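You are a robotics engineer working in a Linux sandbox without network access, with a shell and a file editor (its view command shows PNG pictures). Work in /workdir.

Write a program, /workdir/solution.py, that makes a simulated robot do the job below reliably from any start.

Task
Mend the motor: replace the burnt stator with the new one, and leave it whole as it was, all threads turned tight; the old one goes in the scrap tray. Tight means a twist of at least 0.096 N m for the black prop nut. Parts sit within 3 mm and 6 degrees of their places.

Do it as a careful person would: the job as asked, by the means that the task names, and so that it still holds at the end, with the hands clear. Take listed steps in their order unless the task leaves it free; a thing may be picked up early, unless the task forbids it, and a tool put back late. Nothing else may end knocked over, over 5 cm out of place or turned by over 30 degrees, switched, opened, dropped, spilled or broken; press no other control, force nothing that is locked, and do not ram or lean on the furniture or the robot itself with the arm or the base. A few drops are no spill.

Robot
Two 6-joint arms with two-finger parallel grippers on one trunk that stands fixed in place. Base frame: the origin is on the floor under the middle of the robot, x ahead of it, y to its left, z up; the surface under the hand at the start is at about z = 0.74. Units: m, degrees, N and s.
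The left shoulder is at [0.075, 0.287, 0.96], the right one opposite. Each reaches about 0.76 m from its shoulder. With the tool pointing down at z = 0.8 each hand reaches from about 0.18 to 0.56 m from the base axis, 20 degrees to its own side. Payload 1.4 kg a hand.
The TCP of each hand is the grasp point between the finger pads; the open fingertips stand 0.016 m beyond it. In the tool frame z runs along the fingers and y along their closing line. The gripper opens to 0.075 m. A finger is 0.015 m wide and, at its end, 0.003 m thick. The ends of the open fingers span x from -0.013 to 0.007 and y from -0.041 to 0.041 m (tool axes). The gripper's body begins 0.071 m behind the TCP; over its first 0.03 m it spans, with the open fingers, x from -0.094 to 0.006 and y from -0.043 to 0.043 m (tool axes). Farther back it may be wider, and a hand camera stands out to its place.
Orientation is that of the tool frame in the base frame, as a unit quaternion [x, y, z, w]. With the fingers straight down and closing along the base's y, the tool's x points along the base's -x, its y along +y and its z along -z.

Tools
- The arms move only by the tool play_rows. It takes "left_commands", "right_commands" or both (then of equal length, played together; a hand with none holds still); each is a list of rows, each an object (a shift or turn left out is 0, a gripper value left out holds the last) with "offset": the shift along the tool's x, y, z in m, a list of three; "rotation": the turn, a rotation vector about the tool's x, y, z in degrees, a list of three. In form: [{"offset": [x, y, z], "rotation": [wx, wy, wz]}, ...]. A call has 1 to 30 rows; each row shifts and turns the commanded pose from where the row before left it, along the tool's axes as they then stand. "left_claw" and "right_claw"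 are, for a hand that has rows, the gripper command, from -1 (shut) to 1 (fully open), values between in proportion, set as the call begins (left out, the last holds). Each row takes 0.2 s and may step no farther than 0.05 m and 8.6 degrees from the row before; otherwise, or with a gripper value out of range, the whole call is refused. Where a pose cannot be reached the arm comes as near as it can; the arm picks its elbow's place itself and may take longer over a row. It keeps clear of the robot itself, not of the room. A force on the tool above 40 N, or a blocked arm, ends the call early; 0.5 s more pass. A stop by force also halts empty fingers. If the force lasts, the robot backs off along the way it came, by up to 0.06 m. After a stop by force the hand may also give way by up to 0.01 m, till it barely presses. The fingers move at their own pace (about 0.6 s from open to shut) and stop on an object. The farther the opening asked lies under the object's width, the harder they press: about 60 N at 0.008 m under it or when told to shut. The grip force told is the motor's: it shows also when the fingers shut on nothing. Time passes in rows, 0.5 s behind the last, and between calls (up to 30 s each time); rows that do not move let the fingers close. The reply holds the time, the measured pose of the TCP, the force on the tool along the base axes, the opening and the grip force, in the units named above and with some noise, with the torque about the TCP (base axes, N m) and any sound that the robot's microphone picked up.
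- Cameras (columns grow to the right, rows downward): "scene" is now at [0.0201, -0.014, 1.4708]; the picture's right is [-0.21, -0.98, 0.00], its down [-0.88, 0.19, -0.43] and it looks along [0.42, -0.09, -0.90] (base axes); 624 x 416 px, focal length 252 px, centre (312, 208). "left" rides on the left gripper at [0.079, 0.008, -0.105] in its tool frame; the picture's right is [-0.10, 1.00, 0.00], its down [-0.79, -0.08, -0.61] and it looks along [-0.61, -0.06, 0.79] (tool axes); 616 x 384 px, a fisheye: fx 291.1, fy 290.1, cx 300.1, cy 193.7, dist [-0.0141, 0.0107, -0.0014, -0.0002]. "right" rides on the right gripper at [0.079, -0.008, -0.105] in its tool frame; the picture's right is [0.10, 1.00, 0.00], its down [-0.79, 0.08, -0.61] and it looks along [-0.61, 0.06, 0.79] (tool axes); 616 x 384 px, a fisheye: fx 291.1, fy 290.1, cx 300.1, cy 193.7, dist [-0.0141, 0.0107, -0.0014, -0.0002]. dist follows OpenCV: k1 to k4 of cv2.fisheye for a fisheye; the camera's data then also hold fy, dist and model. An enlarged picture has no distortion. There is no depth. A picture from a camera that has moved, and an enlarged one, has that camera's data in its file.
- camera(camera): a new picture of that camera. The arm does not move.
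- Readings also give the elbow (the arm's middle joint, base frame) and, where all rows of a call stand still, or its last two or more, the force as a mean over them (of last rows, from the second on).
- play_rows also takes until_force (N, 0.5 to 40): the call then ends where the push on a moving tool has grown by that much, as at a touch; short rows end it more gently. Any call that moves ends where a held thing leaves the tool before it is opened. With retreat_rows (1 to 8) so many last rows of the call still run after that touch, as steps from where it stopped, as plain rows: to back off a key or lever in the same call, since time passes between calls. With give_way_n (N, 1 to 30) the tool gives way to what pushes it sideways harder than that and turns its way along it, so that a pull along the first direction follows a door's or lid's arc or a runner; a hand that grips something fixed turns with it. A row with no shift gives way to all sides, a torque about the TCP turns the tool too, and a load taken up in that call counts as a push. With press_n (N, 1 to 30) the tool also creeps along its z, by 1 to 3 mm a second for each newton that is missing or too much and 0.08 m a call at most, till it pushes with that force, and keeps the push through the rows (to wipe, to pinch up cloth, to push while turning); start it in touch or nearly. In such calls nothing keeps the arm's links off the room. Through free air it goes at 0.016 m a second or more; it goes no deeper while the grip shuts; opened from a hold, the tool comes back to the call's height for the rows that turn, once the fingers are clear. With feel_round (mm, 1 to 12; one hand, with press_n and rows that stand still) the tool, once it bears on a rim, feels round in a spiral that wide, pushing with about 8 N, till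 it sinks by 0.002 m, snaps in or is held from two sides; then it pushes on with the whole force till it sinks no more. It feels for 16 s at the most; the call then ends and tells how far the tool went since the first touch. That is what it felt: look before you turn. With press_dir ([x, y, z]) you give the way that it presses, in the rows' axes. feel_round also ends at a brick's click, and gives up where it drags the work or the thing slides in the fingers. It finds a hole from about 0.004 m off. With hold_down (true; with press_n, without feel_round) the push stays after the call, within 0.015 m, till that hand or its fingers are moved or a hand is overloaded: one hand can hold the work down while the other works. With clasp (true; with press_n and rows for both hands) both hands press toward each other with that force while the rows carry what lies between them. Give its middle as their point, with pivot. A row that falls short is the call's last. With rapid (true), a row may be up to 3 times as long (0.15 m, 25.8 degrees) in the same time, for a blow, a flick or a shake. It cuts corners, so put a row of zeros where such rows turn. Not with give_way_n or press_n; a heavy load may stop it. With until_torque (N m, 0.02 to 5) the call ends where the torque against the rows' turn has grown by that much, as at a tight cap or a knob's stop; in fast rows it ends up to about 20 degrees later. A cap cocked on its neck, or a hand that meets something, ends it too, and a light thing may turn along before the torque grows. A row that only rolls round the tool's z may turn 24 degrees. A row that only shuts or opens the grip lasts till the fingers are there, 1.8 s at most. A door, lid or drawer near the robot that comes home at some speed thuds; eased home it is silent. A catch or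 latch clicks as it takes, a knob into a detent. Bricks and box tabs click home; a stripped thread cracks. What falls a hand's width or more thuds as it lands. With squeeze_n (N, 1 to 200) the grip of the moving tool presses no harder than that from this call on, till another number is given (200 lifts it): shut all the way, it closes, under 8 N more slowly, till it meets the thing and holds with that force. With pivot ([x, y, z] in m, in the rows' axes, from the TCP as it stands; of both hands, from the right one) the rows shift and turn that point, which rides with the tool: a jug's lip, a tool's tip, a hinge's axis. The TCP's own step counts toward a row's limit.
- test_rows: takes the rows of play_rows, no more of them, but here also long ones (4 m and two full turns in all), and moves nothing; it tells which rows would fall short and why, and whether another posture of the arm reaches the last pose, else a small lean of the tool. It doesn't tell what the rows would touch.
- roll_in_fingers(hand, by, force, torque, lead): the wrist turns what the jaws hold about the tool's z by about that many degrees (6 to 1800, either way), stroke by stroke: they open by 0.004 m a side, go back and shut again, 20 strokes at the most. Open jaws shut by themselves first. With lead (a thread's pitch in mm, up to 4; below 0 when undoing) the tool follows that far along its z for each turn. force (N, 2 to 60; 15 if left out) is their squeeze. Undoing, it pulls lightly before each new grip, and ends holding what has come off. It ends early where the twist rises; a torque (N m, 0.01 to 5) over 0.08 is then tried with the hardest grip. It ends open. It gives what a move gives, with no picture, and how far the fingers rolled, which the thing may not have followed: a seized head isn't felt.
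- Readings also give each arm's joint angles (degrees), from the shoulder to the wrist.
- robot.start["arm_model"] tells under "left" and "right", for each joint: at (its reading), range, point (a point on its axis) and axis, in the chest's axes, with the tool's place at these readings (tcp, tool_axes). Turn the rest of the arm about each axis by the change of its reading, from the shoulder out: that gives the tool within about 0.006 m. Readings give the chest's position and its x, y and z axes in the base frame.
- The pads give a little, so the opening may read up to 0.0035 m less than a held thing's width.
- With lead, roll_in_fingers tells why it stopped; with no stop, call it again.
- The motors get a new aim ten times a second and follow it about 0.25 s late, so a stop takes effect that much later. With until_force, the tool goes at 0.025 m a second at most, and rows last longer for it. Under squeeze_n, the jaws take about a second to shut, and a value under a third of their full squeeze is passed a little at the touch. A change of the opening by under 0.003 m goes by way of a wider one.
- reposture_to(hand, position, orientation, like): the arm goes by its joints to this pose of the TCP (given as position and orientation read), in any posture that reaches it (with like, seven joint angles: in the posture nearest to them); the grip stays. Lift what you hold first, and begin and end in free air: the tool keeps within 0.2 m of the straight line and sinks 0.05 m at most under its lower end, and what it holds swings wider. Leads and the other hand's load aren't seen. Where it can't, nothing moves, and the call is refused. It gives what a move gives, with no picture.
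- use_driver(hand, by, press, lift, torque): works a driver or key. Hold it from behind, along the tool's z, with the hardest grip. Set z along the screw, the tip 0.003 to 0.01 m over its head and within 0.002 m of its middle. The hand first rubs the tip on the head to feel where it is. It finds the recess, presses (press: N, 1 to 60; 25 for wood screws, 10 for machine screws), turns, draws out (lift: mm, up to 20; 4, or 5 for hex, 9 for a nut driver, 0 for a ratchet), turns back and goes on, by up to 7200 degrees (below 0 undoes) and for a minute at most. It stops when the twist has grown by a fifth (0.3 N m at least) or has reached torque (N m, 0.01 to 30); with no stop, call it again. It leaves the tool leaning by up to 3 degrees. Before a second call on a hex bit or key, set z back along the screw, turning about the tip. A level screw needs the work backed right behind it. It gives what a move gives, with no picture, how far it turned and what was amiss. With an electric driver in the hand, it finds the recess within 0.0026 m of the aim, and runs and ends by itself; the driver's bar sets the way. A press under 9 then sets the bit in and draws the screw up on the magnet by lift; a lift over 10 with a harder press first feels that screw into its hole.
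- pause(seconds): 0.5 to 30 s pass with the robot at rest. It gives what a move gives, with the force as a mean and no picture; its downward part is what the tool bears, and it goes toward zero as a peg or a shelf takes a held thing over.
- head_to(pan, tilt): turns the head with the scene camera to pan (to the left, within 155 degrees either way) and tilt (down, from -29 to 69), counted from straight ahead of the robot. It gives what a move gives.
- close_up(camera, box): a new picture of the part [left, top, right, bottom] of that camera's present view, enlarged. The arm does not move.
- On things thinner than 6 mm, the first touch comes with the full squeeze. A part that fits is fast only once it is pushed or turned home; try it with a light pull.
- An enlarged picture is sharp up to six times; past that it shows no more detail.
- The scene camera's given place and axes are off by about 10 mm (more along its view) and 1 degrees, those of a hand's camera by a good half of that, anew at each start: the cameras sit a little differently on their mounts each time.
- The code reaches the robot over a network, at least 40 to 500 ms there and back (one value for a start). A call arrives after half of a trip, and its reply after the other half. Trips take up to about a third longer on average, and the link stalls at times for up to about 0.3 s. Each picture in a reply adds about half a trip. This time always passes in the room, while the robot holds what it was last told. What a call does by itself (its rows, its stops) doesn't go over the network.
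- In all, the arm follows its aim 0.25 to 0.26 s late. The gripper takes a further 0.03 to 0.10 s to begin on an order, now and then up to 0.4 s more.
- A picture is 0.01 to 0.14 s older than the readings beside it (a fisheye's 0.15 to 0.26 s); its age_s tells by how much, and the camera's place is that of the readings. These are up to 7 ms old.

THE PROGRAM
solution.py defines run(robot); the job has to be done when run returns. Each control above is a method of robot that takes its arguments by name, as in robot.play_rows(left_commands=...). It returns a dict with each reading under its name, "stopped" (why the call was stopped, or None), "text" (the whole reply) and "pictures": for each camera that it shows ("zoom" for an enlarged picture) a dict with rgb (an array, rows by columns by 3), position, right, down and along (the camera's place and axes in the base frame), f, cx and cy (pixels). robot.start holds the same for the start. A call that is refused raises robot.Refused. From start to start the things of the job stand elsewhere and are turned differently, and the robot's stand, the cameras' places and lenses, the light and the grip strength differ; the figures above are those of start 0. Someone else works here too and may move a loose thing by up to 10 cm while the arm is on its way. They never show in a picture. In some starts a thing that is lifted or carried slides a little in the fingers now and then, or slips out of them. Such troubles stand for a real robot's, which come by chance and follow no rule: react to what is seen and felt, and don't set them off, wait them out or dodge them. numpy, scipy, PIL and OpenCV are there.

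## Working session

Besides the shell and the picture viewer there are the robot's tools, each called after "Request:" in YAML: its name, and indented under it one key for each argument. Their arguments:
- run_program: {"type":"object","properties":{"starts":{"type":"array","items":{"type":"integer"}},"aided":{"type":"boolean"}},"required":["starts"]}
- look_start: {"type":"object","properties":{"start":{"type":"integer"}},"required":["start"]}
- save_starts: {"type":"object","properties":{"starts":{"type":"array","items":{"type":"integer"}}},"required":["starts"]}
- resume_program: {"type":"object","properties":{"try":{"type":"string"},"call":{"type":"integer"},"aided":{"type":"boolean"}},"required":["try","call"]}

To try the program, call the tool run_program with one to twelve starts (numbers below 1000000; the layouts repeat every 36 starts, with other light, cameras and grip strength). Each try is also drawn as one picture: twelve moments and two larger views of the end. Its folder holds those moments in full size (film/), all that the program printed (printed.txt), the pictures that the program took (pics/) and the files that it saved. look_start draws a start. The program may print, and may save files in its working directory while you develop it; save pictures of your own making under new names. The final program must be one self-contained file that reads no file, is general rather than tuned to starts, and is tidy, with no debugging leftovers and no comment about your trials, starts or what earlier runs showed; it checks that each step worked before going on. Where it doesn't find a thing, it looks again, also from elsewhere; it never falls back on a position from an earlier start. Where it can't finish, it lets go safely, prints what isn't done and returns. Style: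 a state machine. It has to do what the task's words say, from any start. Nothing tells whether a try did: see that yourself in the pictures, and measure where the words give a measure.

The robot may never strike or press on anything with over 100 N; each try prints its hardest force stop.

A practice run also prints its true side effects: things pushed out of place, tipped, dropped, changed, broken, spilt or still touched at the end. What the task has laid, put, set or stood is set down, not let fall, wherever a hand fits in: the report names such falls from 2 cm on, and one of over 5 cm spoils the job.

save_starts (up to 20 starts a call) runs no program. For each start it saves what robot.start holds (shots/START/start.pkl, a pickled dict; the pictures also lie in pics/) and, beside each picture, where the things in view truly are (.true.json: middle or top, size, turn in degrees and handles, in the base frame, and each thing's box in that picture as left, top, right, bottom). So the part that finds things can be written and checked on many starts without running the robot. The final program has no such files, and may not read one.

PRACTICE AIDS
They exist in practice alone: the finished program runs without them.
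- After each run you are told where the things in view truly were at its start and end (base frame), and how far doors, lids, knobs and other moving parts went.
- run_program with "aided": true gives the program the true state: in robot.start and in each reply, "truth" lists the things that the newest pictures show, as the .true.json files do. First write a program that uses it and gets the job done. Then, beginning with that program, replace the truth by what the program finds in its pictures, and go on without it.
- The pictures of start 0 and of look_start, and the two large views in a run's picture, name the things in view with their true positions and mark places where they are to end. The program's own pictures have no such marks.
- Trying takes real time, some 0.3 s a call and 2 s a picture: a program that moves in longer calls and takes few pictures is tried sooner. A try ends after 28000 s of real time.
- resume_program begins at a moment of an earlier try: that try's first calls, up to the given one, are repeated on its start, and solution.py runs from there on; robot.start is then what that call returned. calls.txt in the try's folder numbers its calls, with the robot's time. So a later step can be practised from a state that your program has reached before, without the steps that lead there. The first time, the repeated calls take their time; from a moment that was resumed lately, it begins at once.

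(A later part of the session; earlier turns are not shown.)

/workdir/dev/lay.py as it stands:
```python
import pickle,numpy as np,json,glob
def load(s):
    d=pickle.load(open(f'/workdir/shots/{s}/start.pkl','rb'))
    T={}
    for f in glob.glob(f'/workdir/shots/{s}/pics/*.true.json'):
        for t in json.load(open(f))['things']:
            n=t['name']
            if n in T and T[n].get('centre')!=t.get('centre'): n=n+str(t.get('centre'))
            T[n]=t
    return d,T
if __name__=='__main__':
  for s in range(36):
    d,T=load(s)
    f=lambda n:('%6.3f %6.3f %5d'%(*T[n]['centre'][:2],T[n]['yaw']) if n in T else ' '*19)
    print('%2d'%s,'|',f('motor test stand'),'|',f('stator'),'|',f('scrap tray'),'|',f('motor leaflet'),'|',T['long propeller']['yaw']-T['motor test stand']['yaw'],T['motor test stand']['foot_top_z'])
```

```bash
cd /workdir/dev; cat exp0.py; cat v4.py; cat u.py; python3 lay.py
```

```text
SP=revolved((9,108),(9,117),(6.9,123),(1.6,128));NUT=revolved((11.6,98),(11.6,107));BELL=revolved((21,54),(21,66));COL=revolved((9.5,86),(9.5,95));HUB=revolved((11,76),(11,86))
PROP=np.array([(x,y,z) for x,y in((-115,3),(-80,13),(-40,14),(40,14),(80,13),(115,3)) for y in(y,-y) for z in(78,84)])/1000
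STACK=[('red',SP),('dark',NUT),('orange',COL),(None,PROP),('any',BELL),(None,BASE[0].body),('blue',BASE[2].body)]
def sight(A,ST,gone=0,extra=()):
    v=A.look(carried(ST,[0,0,.06]))
    F0=inverse(A.camera)@ST
    def c(F,only=None):
        hid=A.hand_bodies()+[carried(A.mount,b) for b in extra]
        for col,b in STACK[gone:]:
            if col and only in (None,col):
                X,uv,nn=outline(v,F,b);k=sample(v.cover(hid,3),uv)==0
                yield col,X[k],uv[k],nn[k]
            hid.append(carried(F,b))
    for sh in [np.zeros(2)]+[s for _,s in best_shifts(v,c(F0,'blue'),80)]:
        F,q=fit(v,swung(v,F0,np.zeros(3),sh),lambda F:c(F,'blue'),[.02]*3+[.05]*3,(16,8,4,2))
        if q[0]>.85: break
    F,q=fit(v,F,c,[.02]*3+[.05]*3,(6,3,2))
    old=A.tool;A.learn(ST@inverse(F)@A.mount);show(v,'stand')
    log('sight',np.round(q,2),'moved',((A.tool-old)[:3,3]*1000).round(1),'rel',((A.tool-ST)[:3,3]*1000).round(1),'z',np.degrees(A.tool[:2,2]).round(1))
def tr(robot,*names):
    robot.camera(camera='scene')
    for n,t in robot.truth.items():
        if any(k in n for k in names) and (n!='burnt stator' or 'burnt' in names): log('   TRUTH',n,t['centre'],t['yaw'],t['tilt'],t['foot_top_z'])
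def servo(A,ST,target,gone,n=3,**k):
    for i in range(n):
        A.nudge(target,**k)
        if np.linalg.norm((A.tool-target)[:3,3])>.0007: A.nudge(target)
        sight(A,ST,gone)
        if np.linalg.norm((A.tool-target)[:3,3])<.0009: break
def begin(robot,yaw):
    robot=Spy(robot);R=dict(robot.start)
    A=Arm(robot,R,'right');L=Arm(robot,R,'left')
    t=[t for t in robot.start['truth'] if t['name']=='motor test stand'][0];ST=pose(t['centre'][:2]+[.74],rot('z',t['yaw']))
    L.go(pose([.2,.24,1.02],tool_axes(-20)))
    A.go(pose(ST[:3,3]+[0,0,.2],tool_axes(yaw)));A.find_fingers();sight(A,ST)
    return robot,A,ST
def keep(A,ST,name): pickle.dump((ST,{k:v for k,v in A.__dict__.items() if k not in('robot','readings')}),open('/workdir/dev/%s.pkl'%name,'wb')); log('KEEP',name)
def back(robot,name):
    robot=Spy(robot);ST,d=pickle.load(open('/workdir/dev/%s.pkl'%name,'rb'));A=Arm.__new__(Arm);A.__dict__.update(d);A.robot=robot;A.readings=dict(robot.start);return robot,A,ST
def up(A,dz,**k): return A.drive([raised(A.aim,dz)],**k)
def park(A,xy,yaw,tcp,width):
    A.go(pose([*A.tool[:2,3],.895],A.tool[:3,:3]),pose([*xy,.895],tool_axes(yaw)),pose([*xy,.74+tcp+.012],tool_axes(yaw)))
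    A.drive([raised(A.aim,-.025)],step=.002,until_force=4)
    A.drive([],rest=3,opening=width+.014)
    A.go(pose([*xy,.80],tool_axes(yaw)));show(A.look([*xy,.745],80),'parked')
    A.go(pose([*xy,.90],tool_axes(yaw)))
def tpos(robot,n): robot.camera(camera='right');robot.camera(camera='scene'); t=robot.truth[n]; return np.r_[t['centre'][:2],t['foot_top_z'][0]]
def snap(A,p,half,tag,robot):
    ray=carried(inverse(A.camera),p);m=unit(ray[:2])*np.arctan2(np.hypot(*ray[:2]),ray[2])*A.lens["f"];m=np.clip(m+(A.lens["cx"],A.lens["cy"]),half,np.array([616,384])-half).round()
    q=dict(A.robot.close_up(camera=A.side,box=[int(e) for e in np.r_[m-half,m+half]])["pictures"]["zoom"])
    q.update(tag=tag,C=A.camera,mount=A.mount,hand=A.hand_bodies(),truth=dict(robot.truth),width=A.width);pickle.dump(q,open('shot%03d.pkl'%_N[0],'wb'))
def remount(robot,A,ST,n,yaw,w,seat,hole,gone,tcp=.0175,off=(0,0),release=True):
    p=tpos(robot,n);at=lambda z,p=ST[:3,3]:pose(p+[0,0,z],tool_axes(yaw))
    A.go(raised(A.tool,.89-A.tool[2,3]),at(.15,p),at(.045,p),opening=w+.02);A.nudge(at(.04,p));snap(A,p,90,'table '+n,robot)
    A.nudge(at(tcp,p));A.nudge(at(tcp,p));A.drive([],rest=5,opening=0,squeeze_n=200)
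    A.go(at(.15,p),at(.152));sight(A,ST,gone)
    for i in range(3):
        q=tpos(robot,n);e=ST[:3,3]+[*off,.116+.004-hole+(.02 if hole>0 and i==0 else 0)]-q
        if abs(e[:2]).max()<.0005 and i: break
        A.drive([pose(A.aim[:3,3]+e,A.aim[:3,:3])])
    tr(robot,n);snap(A,A.tool[:3,3]-[0,0,.015],60,'held '+n,robot);snap(A,ST[:3,3]+[0,0,.06],135,'over '+n,robot)
    up(A,-.016,step=.002);tr(robot,n)
    up(A,.74+seat-tpos(robot,n)[2]-.004,step=.003);tr(robot,n)
    if release: up(A,.003);A.drive([],rest=3,opening=w+.014);A.go(at(.15),step=.01);tr(robot,n)
from u import *
import time
def log(*a): print('  ',*a)
for f in 'a_geom b_model c_vision d_arm'.split(): exec(open('/workdir/dev/src/%s.py'%f).read())
T=[Thing('stand',BASE,'blue',(130,100,16),180),Thing('tray',TRAY,'yellow',(96,96,24),90),Thing('new',NEW_STATOR,'orange',(35,35,16),30)]
ims=[]
for s in shots('006_*','map'):
    v=View(s);im=s['rgb'].copy();o=[]
    log=lambda *a:o.append(a[-1])
    for t in T:
        t0=time.time();o.append(t.name)
        L=list(likely_places(v,t))
        if L:
            F,q=locate(v,t.pieces,[L[0]],.015,[.02,.02,.015,.015,.015,.1]);im=draw(v,im);o+=['q%.2f c%.2f'%(q,coloured(v,t,F)),(F[:3,3]*1000).round()]
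    print(s['file'].split('/')[-2][4:],*o);ims.append(im)
    ims.append(cv2.resize((from_above(v,v.map('mat'))[::-1,::-1,None]*[255,255,255]).astype('u1'),(610,416)))
tile([cv2.resize(i,None,fx=.75,fy=.75,interpolation=cv2.INTER_AREA) for i in ims],4)
for lean in (0,10,20,30,40,45,50):
    o=[]
    for z in (.757,.80,.86,.89):
        for r in np.arange(.8,.3,-.002):
            a,sp=posture('right',pose((.06+r,-.3,z),tool_axes(0,lean))@inverse(PAD))
            if sp>0.001 and np.all((a>JOINT_RANGE[:,0])&(a<JOINT_RANGE[:,1])): break
        o.append('%.3f (J3 %d J4 %d sp %d)'%(r,a[2],a[3],sp*1000))
    print(lean,*o)
import pickle,glob,numpy as np,cv2,sys
from scipy.spatial.transform import Rotation as Rot
np.set_printoptions(precision=4,suppress=True,linewidth=200)
def shots(pat,tag=None):
    o=[]
    for f in sorted(glob.glob('/workdir/runs/'+pat+'/shot*.pkl')):
        p=pickle.load(open(f,'rb'));p['file']=f
        if tag is None or p['tag'].startswith(tag): o.append(p)
    return o
def tile(ims,cols,out='/tmp/m.png'):
    h=max(i.shape[0] for i in ims);w=max(i.shape[1] for i in ims)
    M=np.zeros((h*((len(ims)+cols-1)//cols),w*min(cols,len(ims)),3),np.uint8)
    for k,i in enumerate(ims): M[h*(k//cols):h*(k//cols)+i.shape[0],w*(k%cols):w*(k%cols)+i.shape[1]]=i
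    cv2.imwrite(out,M[...,::-1])
def camT(p):
    T=np.eye(4);T[:3,:3]=Rot.from_matrix(np.c_[p['right'],p['down'],p['along']]).as_matrix();T[:3,3]=p['position'];return T
def toolT(r,h):
    T=np.eye(4);T[:3,:3]=Rot.from_quat(r[h+'_orientation']).as_matrix();T[:3,3]=r[h+'_position'];return T
def draw(view,rgb=None):
    im=(view.rgb.astype('u1') if rgb is None else rgb).copy()
    if hasattr(view,'last'):
        uv,e,met=view.last[:3]
        for q,m in zip(uv,met): cv2.circle(im,tuple(np.round(q*16).astype(int)),12,(0,255,0) if m else (255,0,255),-1,cv2.LINE_AA,4)
    return im
 0 |  0.320 -0.088  -108 |  0.443  0.009   133 |  0.518  0.125  -135 |  0.562 -0.194  -145 | 90.0 [0.74, 0.856]
 1 |  0.439 -0.025   -91 |  0.532  0.074   -49 |  0.589  0.196  -135 |  0.624 -0.224  -127 | 90.0 [0.74, 0.856]
 2 |  0.346 -0.154  -146 |  0.533  0.093   -51 |  0.474 -0.011  -100 |  0.602 -0.252  -142 | 90.0 [0.74, 0.856]
 3 |  0.447 -0.038  -147 |  0.255 -0.132    35 |  0.554  0.090  -135 |  0.544 -0.240  -143 | 90.0 [0.74, 0.856]
 4 |  0.492 -0.136  -116 |  0.376 -0.014    26 |  0.554  0.090  -135 |  0.648 -0.320  -122 | 90.0 [0.74, 0.856]
 5 |  0.342 -0.168  -132 |  0.401 -0.006    19 |  0.470 -0.090  -145 |  0.580 -0.313  -139 | 90.0 [0.74, 0.856]
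 6 |  0.475 -0.211  -173 |  0.519  0.037  -133 |                     |                     | 90.0 [0.74, 0.856]
 7 |  0.435 -0.150  -142 |  0.303 -0.102    53 |  0.347 -0.013   139 |  0.627 -0.279  -122 | 90.0 [0.74, 0.856]
 8 |  0.428 -0.083  -136 |  0.510  0.033    61 |  0.624  0.090  -135 |                     | 90.0 [0.74, 0.856]
 9 |  0.446 -0.219  -139 |  0.295 -0.185   155 |  0.400 -0.064  -172 |  0.662 -0.272  -136 | 90.0 [0.74, 0.856]
10 |  0.386 -0.170  -177 |  0.187 -0.264   -74 |  0.483  0.019  -135 |  0.535 -0.345  -134 | 90.0 [0.74, 0.856]
11 |  0.473 -0.195  -126 |  0.304 -0.213     7 |  0.406 -0.061   -27 |  0.573 -0.354  -137 | 90.0 [0.74, 0.856]
12 |  0.428  0.034  -137 |  0.665  0.037   -81 |                     |                     | 90.0 [0.74, 0.856]
13 |  0.399 -0.198   -95 |  0.345  0.002  -134 |  0.479 -0.022    94 |  0.702 -0.248  -130 | 90.0 [0.74, 0.856]
14 |  0.381 -0.114  -112 |  0.535 -0.154  -146 |  0.518  0.055  -135 |  0.567 -0.366  -147 | 90.0 [0.74, 0.856]
15 |  0.399 -0.233  -107 |  0.445 -0.023    81 |                     |  0.609 -0.378  -138 | 90.0 [0.74, 0.856]
16 |  0.410 -0.144  -151 |  0.282 -0.113    45 |  0.483  0.019  -135 |  0.603 -0.366  -129 | 90.0 [0.74, 0.856]
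17 |  0.537 -0.213   174 |  0.408 -0.154    39 |  0.608 -0.055   -54 |                     | -270.0 [0.74, 0.856]
18 |  0.411 -0.035   169 |  0.246 -0.109    23 |  0.518  0.125  -135 |  0.559 -0.243  -129 | -270.0 [0.74, 0.856]
19 |  0.434 -0.021  -179 |  0.556 -0.070    98 |  0.554  0.090  -135 |                     | 90.0 [0.74, 0.856]
20 |  0.440 -0.105  -139 |  0.277 -0.204   -43 |  0.518  0.055  -135 |  0.576 -0.347  -114 | 90.0 [0.74, 0.856]
21 |  0.419 -0.088   168 |  0.325 -0.215  -110 |  0.554  0.019  -135 |  0.595 -0.287  -137 | -270.0 [0.74, 0.856]
22 |  0.482 -0.080  -111 |  0.388  0.042  -158 |                     |  0.656 -0.217  -135 | 90.0 [0.74, 0.856]
23 |  0.349 -0.085   -97 |  0.467 -0.148  -104 |  0.483  0.019  -135 |  0.540 -0.311  -128 | 90.0 [0.74, 0.856]
24 |  0.400 -0.145  -115 |  0.235 -0.132    54 |  0.483  0.019  -135 |  0.615 -0.303  -134 | 90.0 [0.74, 0.856]
25 |  0.407  0.060   -74 |  0.369  0.311  -113 |  0.225  0.181  -141 |  0.647  0.209  -107 | 90.0 [0.74, 0.856]
26 |  0.394 -0.062   178 |  0.272 -0.119   -82 |  0.518  0.055  -135 |  0.579 -0.235  -143 | -270.0 [0.74, 0.856]
27 |  0.433 -0.272  -142 |  0.272 -0.223    97 |  0.518 -0.105   -92 |                     | 90.0 [0.74, 0.856]
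28 |  0.450 -0.143  -105 |  0.544 -0.016   -62 |  0.589  0.125  -135 |  0.634 -0.271  -143 | 90.0 [0.74, 0.856]
29 |  0.377  0.022  -157 |  0.220 -0.090   -84 |  0.518  0.125  -135 |  0.645 -0.210  -114 | 90.0 [0.74, 0.856]
30 |  0.393 -0.142  -164 |  0.224 -0.145  -124 |  0.483  0.019  -135 |  0.505 -0.409  -120 | 90.0 [0.74, 0.856]
31 |  0.384 -0.109  -139 |  0.256 -0.047    43 |  0.518  0.125  -135 |  0.561 -0.251  -121 | 90.0 [0.74, 0.856]
32 |  0.487 -0.088  -157 |  0.408 -0.204    41 |  0.554  0.090  -135 |  0.598 -0.252  -132 | 90.0 [0.74, 0.856]
33 |  0.445 -0.113  -110 |  0.700 -0.057   149 |                     |                     | 90.0 [0.74, 0.856]
34 |  0.449 -0.199   -79 |  0.434 -0.032   -23 |                     |                     | 90.0 [0.74, 0.856]
35 |  0.403 -0.187  -162 |  0.356  0.016   -52 |  0.483  0.019  -135 |  0.616 -0.320  -122 | 90.0 [0.74, 0.856]
```

```bash
cd /workdir; ls runs; sed -n '/^def run/,$p' solution.py | head -150; ls shots | head -50; cat shots/0/pics/*scene*.true.json | head -c 3500
```

```text
003_start2
004_start2
005_start13
006_start0
006_start10
006_start12
006_start15
006_start17
006_start22
006_start25
006_start33
006_start34
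006_start6
007_start13
008_start13
009_start13
010_start13
011_start13
012_start13
013_start13
014_start13
015_start13
016_start13
017_start13
018_start13
019_start13
def run(robot):
    global log_call
    log_call=lambda *a:None
    robot,A,ST=back(robot,'k5');A.aim=A.read
    at=lambda z,yaw=20,lean=0:pose(ST[:3,3]+[0,0,z],tool_axes(yaw,lean))
    def absolute(T):
        T=A.as_read(T);A.aim=T;A.call('reposture_to',hand='right',position=T[:3,3].tolist(),orientation=Rotation.from_matrix(T[:3,:3]).as_quat().tolist());A.drive([],rest=2)
    def views(n,gone,z,half):
        for dz,yaw,lean in ((.075,20,0),(.035,-5,25),(.03,-5,42),(.075,85,-30),(.045,60,0)):
            A.go(at(.15,yaw,lean),opening=.075);A.go(at(z+dz,yaw,lean));sight(A,ST,gone);snap(A,ST[:3,3]+[0,0,z],half,n,robot)
            if gone==3: snap(A,ST[:3,3]+[0,0,z],190,'wide',robot)
            A.go(at(.15,yaw,lean))
    absolute(at(.15,20));sight(A,ST,3)
    views('prop',3,.081,40)
    A.go(at(.14,85),opening=.05);sight(A,ST,3);servo(A,ST,at(.094,85),3,2);A.drive([],rest=6,opening=0);up(A,.055,step=.004)
    park(A,[.50,-.21],85,.0175,.022);absolute(at(.15,20));sight(A,ST,4)
    views('bell',4,.066,55)
    A.go(at(.135),opening=.062);sight(A,ST,4);servo(A,ST,at(.0725),4,2);A.drive([],rest=6,opening=0);up(A,.075,step=.004)
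    park(A,[.28,-.28],20,.0185,.042);absolute(at(.15,20));sight(A,ST,5)
    views('stator',5,.062,60)
0
1
10
11
12
13
14
15
16
17
18
19
2
20
21
22
23
24
25
26
27
28
29
3
30
31
32
33
34
35
4
5
6
7
8
9
{"time_s": 0.0, "things": [{"name": "motor test stand", "centre": [0.32, -0.088, 0.798], "size": [0.13, 0.1, 0.116], "yaw": -108.0, "tilt": 0, "foot_top_z": [0.74, 0.856], "box": [289, 198, 333, 232]}, {"name": "stator", "centre": [0.443, 0.009, 0.748], "size": [0.035, 0.035, 0.016], "yaw": 133.0, "tilt": 0, "foot_top_z": [0.74, 0.756], "box": [268, 182, 280, 193]}, {"name": "motor bell", "centre": [0.32, -0.088, 0.805], "size": [0.042, 0.042, 0.022], "yaw": -108.0, "tilt": 0, "foot_top_z": [0.794, 0.816], "box": [304, 202, 319, 215]}, {"name": "long propeller", "centre": [0.32, -0.088, 0.821], "size": [0.025, 0.23, 0.01], "yaw": -18.0, "tilt": 0, "foot_top_z": [0.816, 0.826], "box": [272, 199, 352, 211]}, {"name": "orange collar", "centre": [0.32, -0.088, 0.83], "size": [0.019, 0.019, 0.009], "yaw": -108.0, "tilt": 0, "foot_top_z": [0.826, 0.835]}, {"name": "black prop nut", "centre": [0.32, -0.088, 0.841], "size": [0.024, 0.024, 0.012], "yaw": -108.0, "tilt": 0, "foot_top_z": [0.835, 0.847]}, {"name": "red spinner", "centre": [0.32, -0.088, 0.858], "size": [0.018, 0.018, 0.02], "yaw": -108.0, "tilt": 0, "foot_top_z": [0.848, 0.868], "box": [308, 196, 315, 204]}, {"name": "burnt stator", "centre": [0.32, -0.088, 0.794], "size": [0.035, 0.035, 0.016], "yaw": -108.0, "tilt": 0, "foot_top_z": [0.786, 0.802]}, {"name": "scrap", "top": [0.518, 0.125, 0.744], "size": [0.09, 0.09], "yaw": -135.0}, {"name": "motor leaflet", "centre": [0.562, -0.194, 0.873], "size": [0.42, 0.193, 0.265], "yaw": -145.0, "tilt": 0, "foot_top_z": [0.74, 1.005], "box": [264, 42, 410, 202]}, {"name": "red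 motor arm", "centre": [0.304, -0.434, 0.76], "size": [0.121, 0.03, 0.041], "yaw": -45.0, "tilt": 0, "foot_top_z": [0.74, 0.781], "box": [407, 180, 429, 213]}, {"name": "silver motor arm", "centre": [0.261, -0.478, 0.76], "size": [0.121, 0.03, 0.041], "yaw": -45.0, "tilt": 0, "foot_top_z": [0.74, 0.781], "box": [425, 189, 448, 223]}, {"name": "scrap tray", "centre": [0.518, 0.125, 0.752], "size": [0.096, 0.096, 0.024], "yaw": -135.0, "tilt": 0, "foot_top_z": [0.74, 0.764], "box": [236, 168, 247, 192]}, {"name": "silver motor arm", "centre": [0.217, -0.522, 0.76], "size": [0.121, 0.03, 0.041], "yaw": -45.0, "tilt": 0, "foot_top_z": [0.74, 0.781], "box": [446, 198, 467, 226]}, {"name": "blue flight controller", "centre": [0.403, -0.542, 0.744], "size": [0.034, 0.034, 0.008], "yaw": -135.0, "tilt": 0, "foot_top_z": [0.74, 0.748], "box": [427, 161, 440, 173]}, {"name": "red motor arm", "centre": [0.173, -0.566, 0.76], "size": [0.121, 0.03, 0.041], "yaw": -45.0, "tilt": 0, "foot_top_z": [0.74, 0.781]}]}
```

View /workdir/start0/pics/000_scene.png

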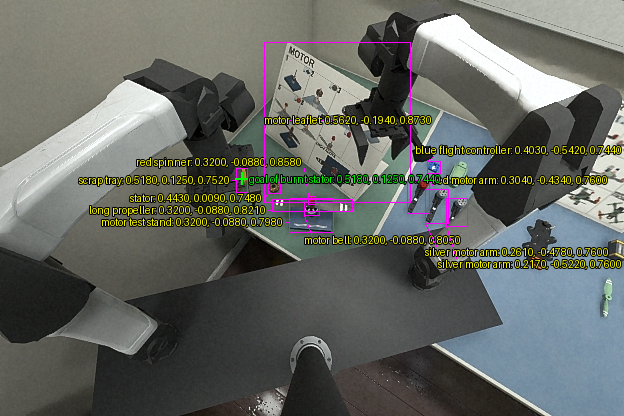

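```bash
cd /workdir/dev; rm -f /tmp/m.png; python3 v4.py | head -12
```

```text
start0 stand 0.68 0.47 0.3 q0.85 c0.73 [332. -78. 740.] tray 1.0 0.49 0.41 q1.00 c0.99 [532. 141. 736.] new 0.31 q0.93 c0.27 [457.  22. 737.]
start10 stand 0.65 0.34 0.3 q0.88 c0.70 [ 394. -179.  741.] tray 1.0 0.45 0.45 q1.00 c0.99 [495.  11. 731.] new
start12 stand 0.59 0.51 0.49 q0.89 c0.68 [437.  29. 743.] tray 1.0 0.47 0.4 q1.00 c0.99 [607. 192. 734.] new 0.11 q0.82 c0.13 [683.  30. 738.]
start15 stand 0.71 0.35 0.29 q0.65 c0.76 [ 383. -235.  744.] tray 0.99 0.44 0.42 q1.00 c0.96 [580.  54. 729.] new 0.17 q0.88 c0.18 [431. -25. 738.]
start17 stand 0.7 0.47 0.34 q0.91 c0.74 [ 524. -216.  739.] tray 1.0 0.44 0.43 q1.00 c0.98 [601. -57. 728.] new 0.12 q0.84 c0.14 [ 395. -156.  738.]
start22 stand 0.73 0.33 0.31 q0.64 c0.76 [487. -62. 740.] tray 1.0 0.47 0.41 q1.00 c0.99 [631. 183. 732.] new 0.35 q0.94 c0.30 [391.  59. 738.]
start25 stand 0.68 0.44 0.35 q0.68 c0.73 [407.  65. 732.] tray 0.72 0.39 0.38 q0.77 c0.87 [225. 184. 729.] new
start33 stand 0.74 0.32 0.28 q0.64 c0.77 [ 451. -110.  730.] tray 0.99 0.47 0.43 q0.94 c0.95 [666.  57. 726.] new 0.24 q0.82 c0.20 [697. -54. 738.]
start34 stand 0.68 0.38 0.35 q0.66 c0.70 [ 436. -196.  748.] tray 1.0 0.46 0.41 q1.00 c0.99 [583.  63. 741.] new 0.27 q0.91 c0.26 [427. -27. 738.]
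start6 stand 0.64 0.45 0.34 q0.91 c0.69 [ 466. -198.  746.] tray 1.0 0.49 0.48 q1.00 c1.00 [604. -32. 740.] new 0.28 q0.92 c0.24 [517.  53. 738.]
0 0.488 (J3 24 J4 76 sp 2) 0.482 (J3 24 J4 80 sp 2) 0.466 (J3 27 J4 86 sp 3) 0.452 (J3 32 J4 87 sp 7)
10 0.532 (J3 23 J4 67 sp 1) 0.526 (J3 23 J4 72 sp 1) 0.510 (J3 25 J4 77 sp 2) 0.500 (J3 24 J4 81 sp 2)
```

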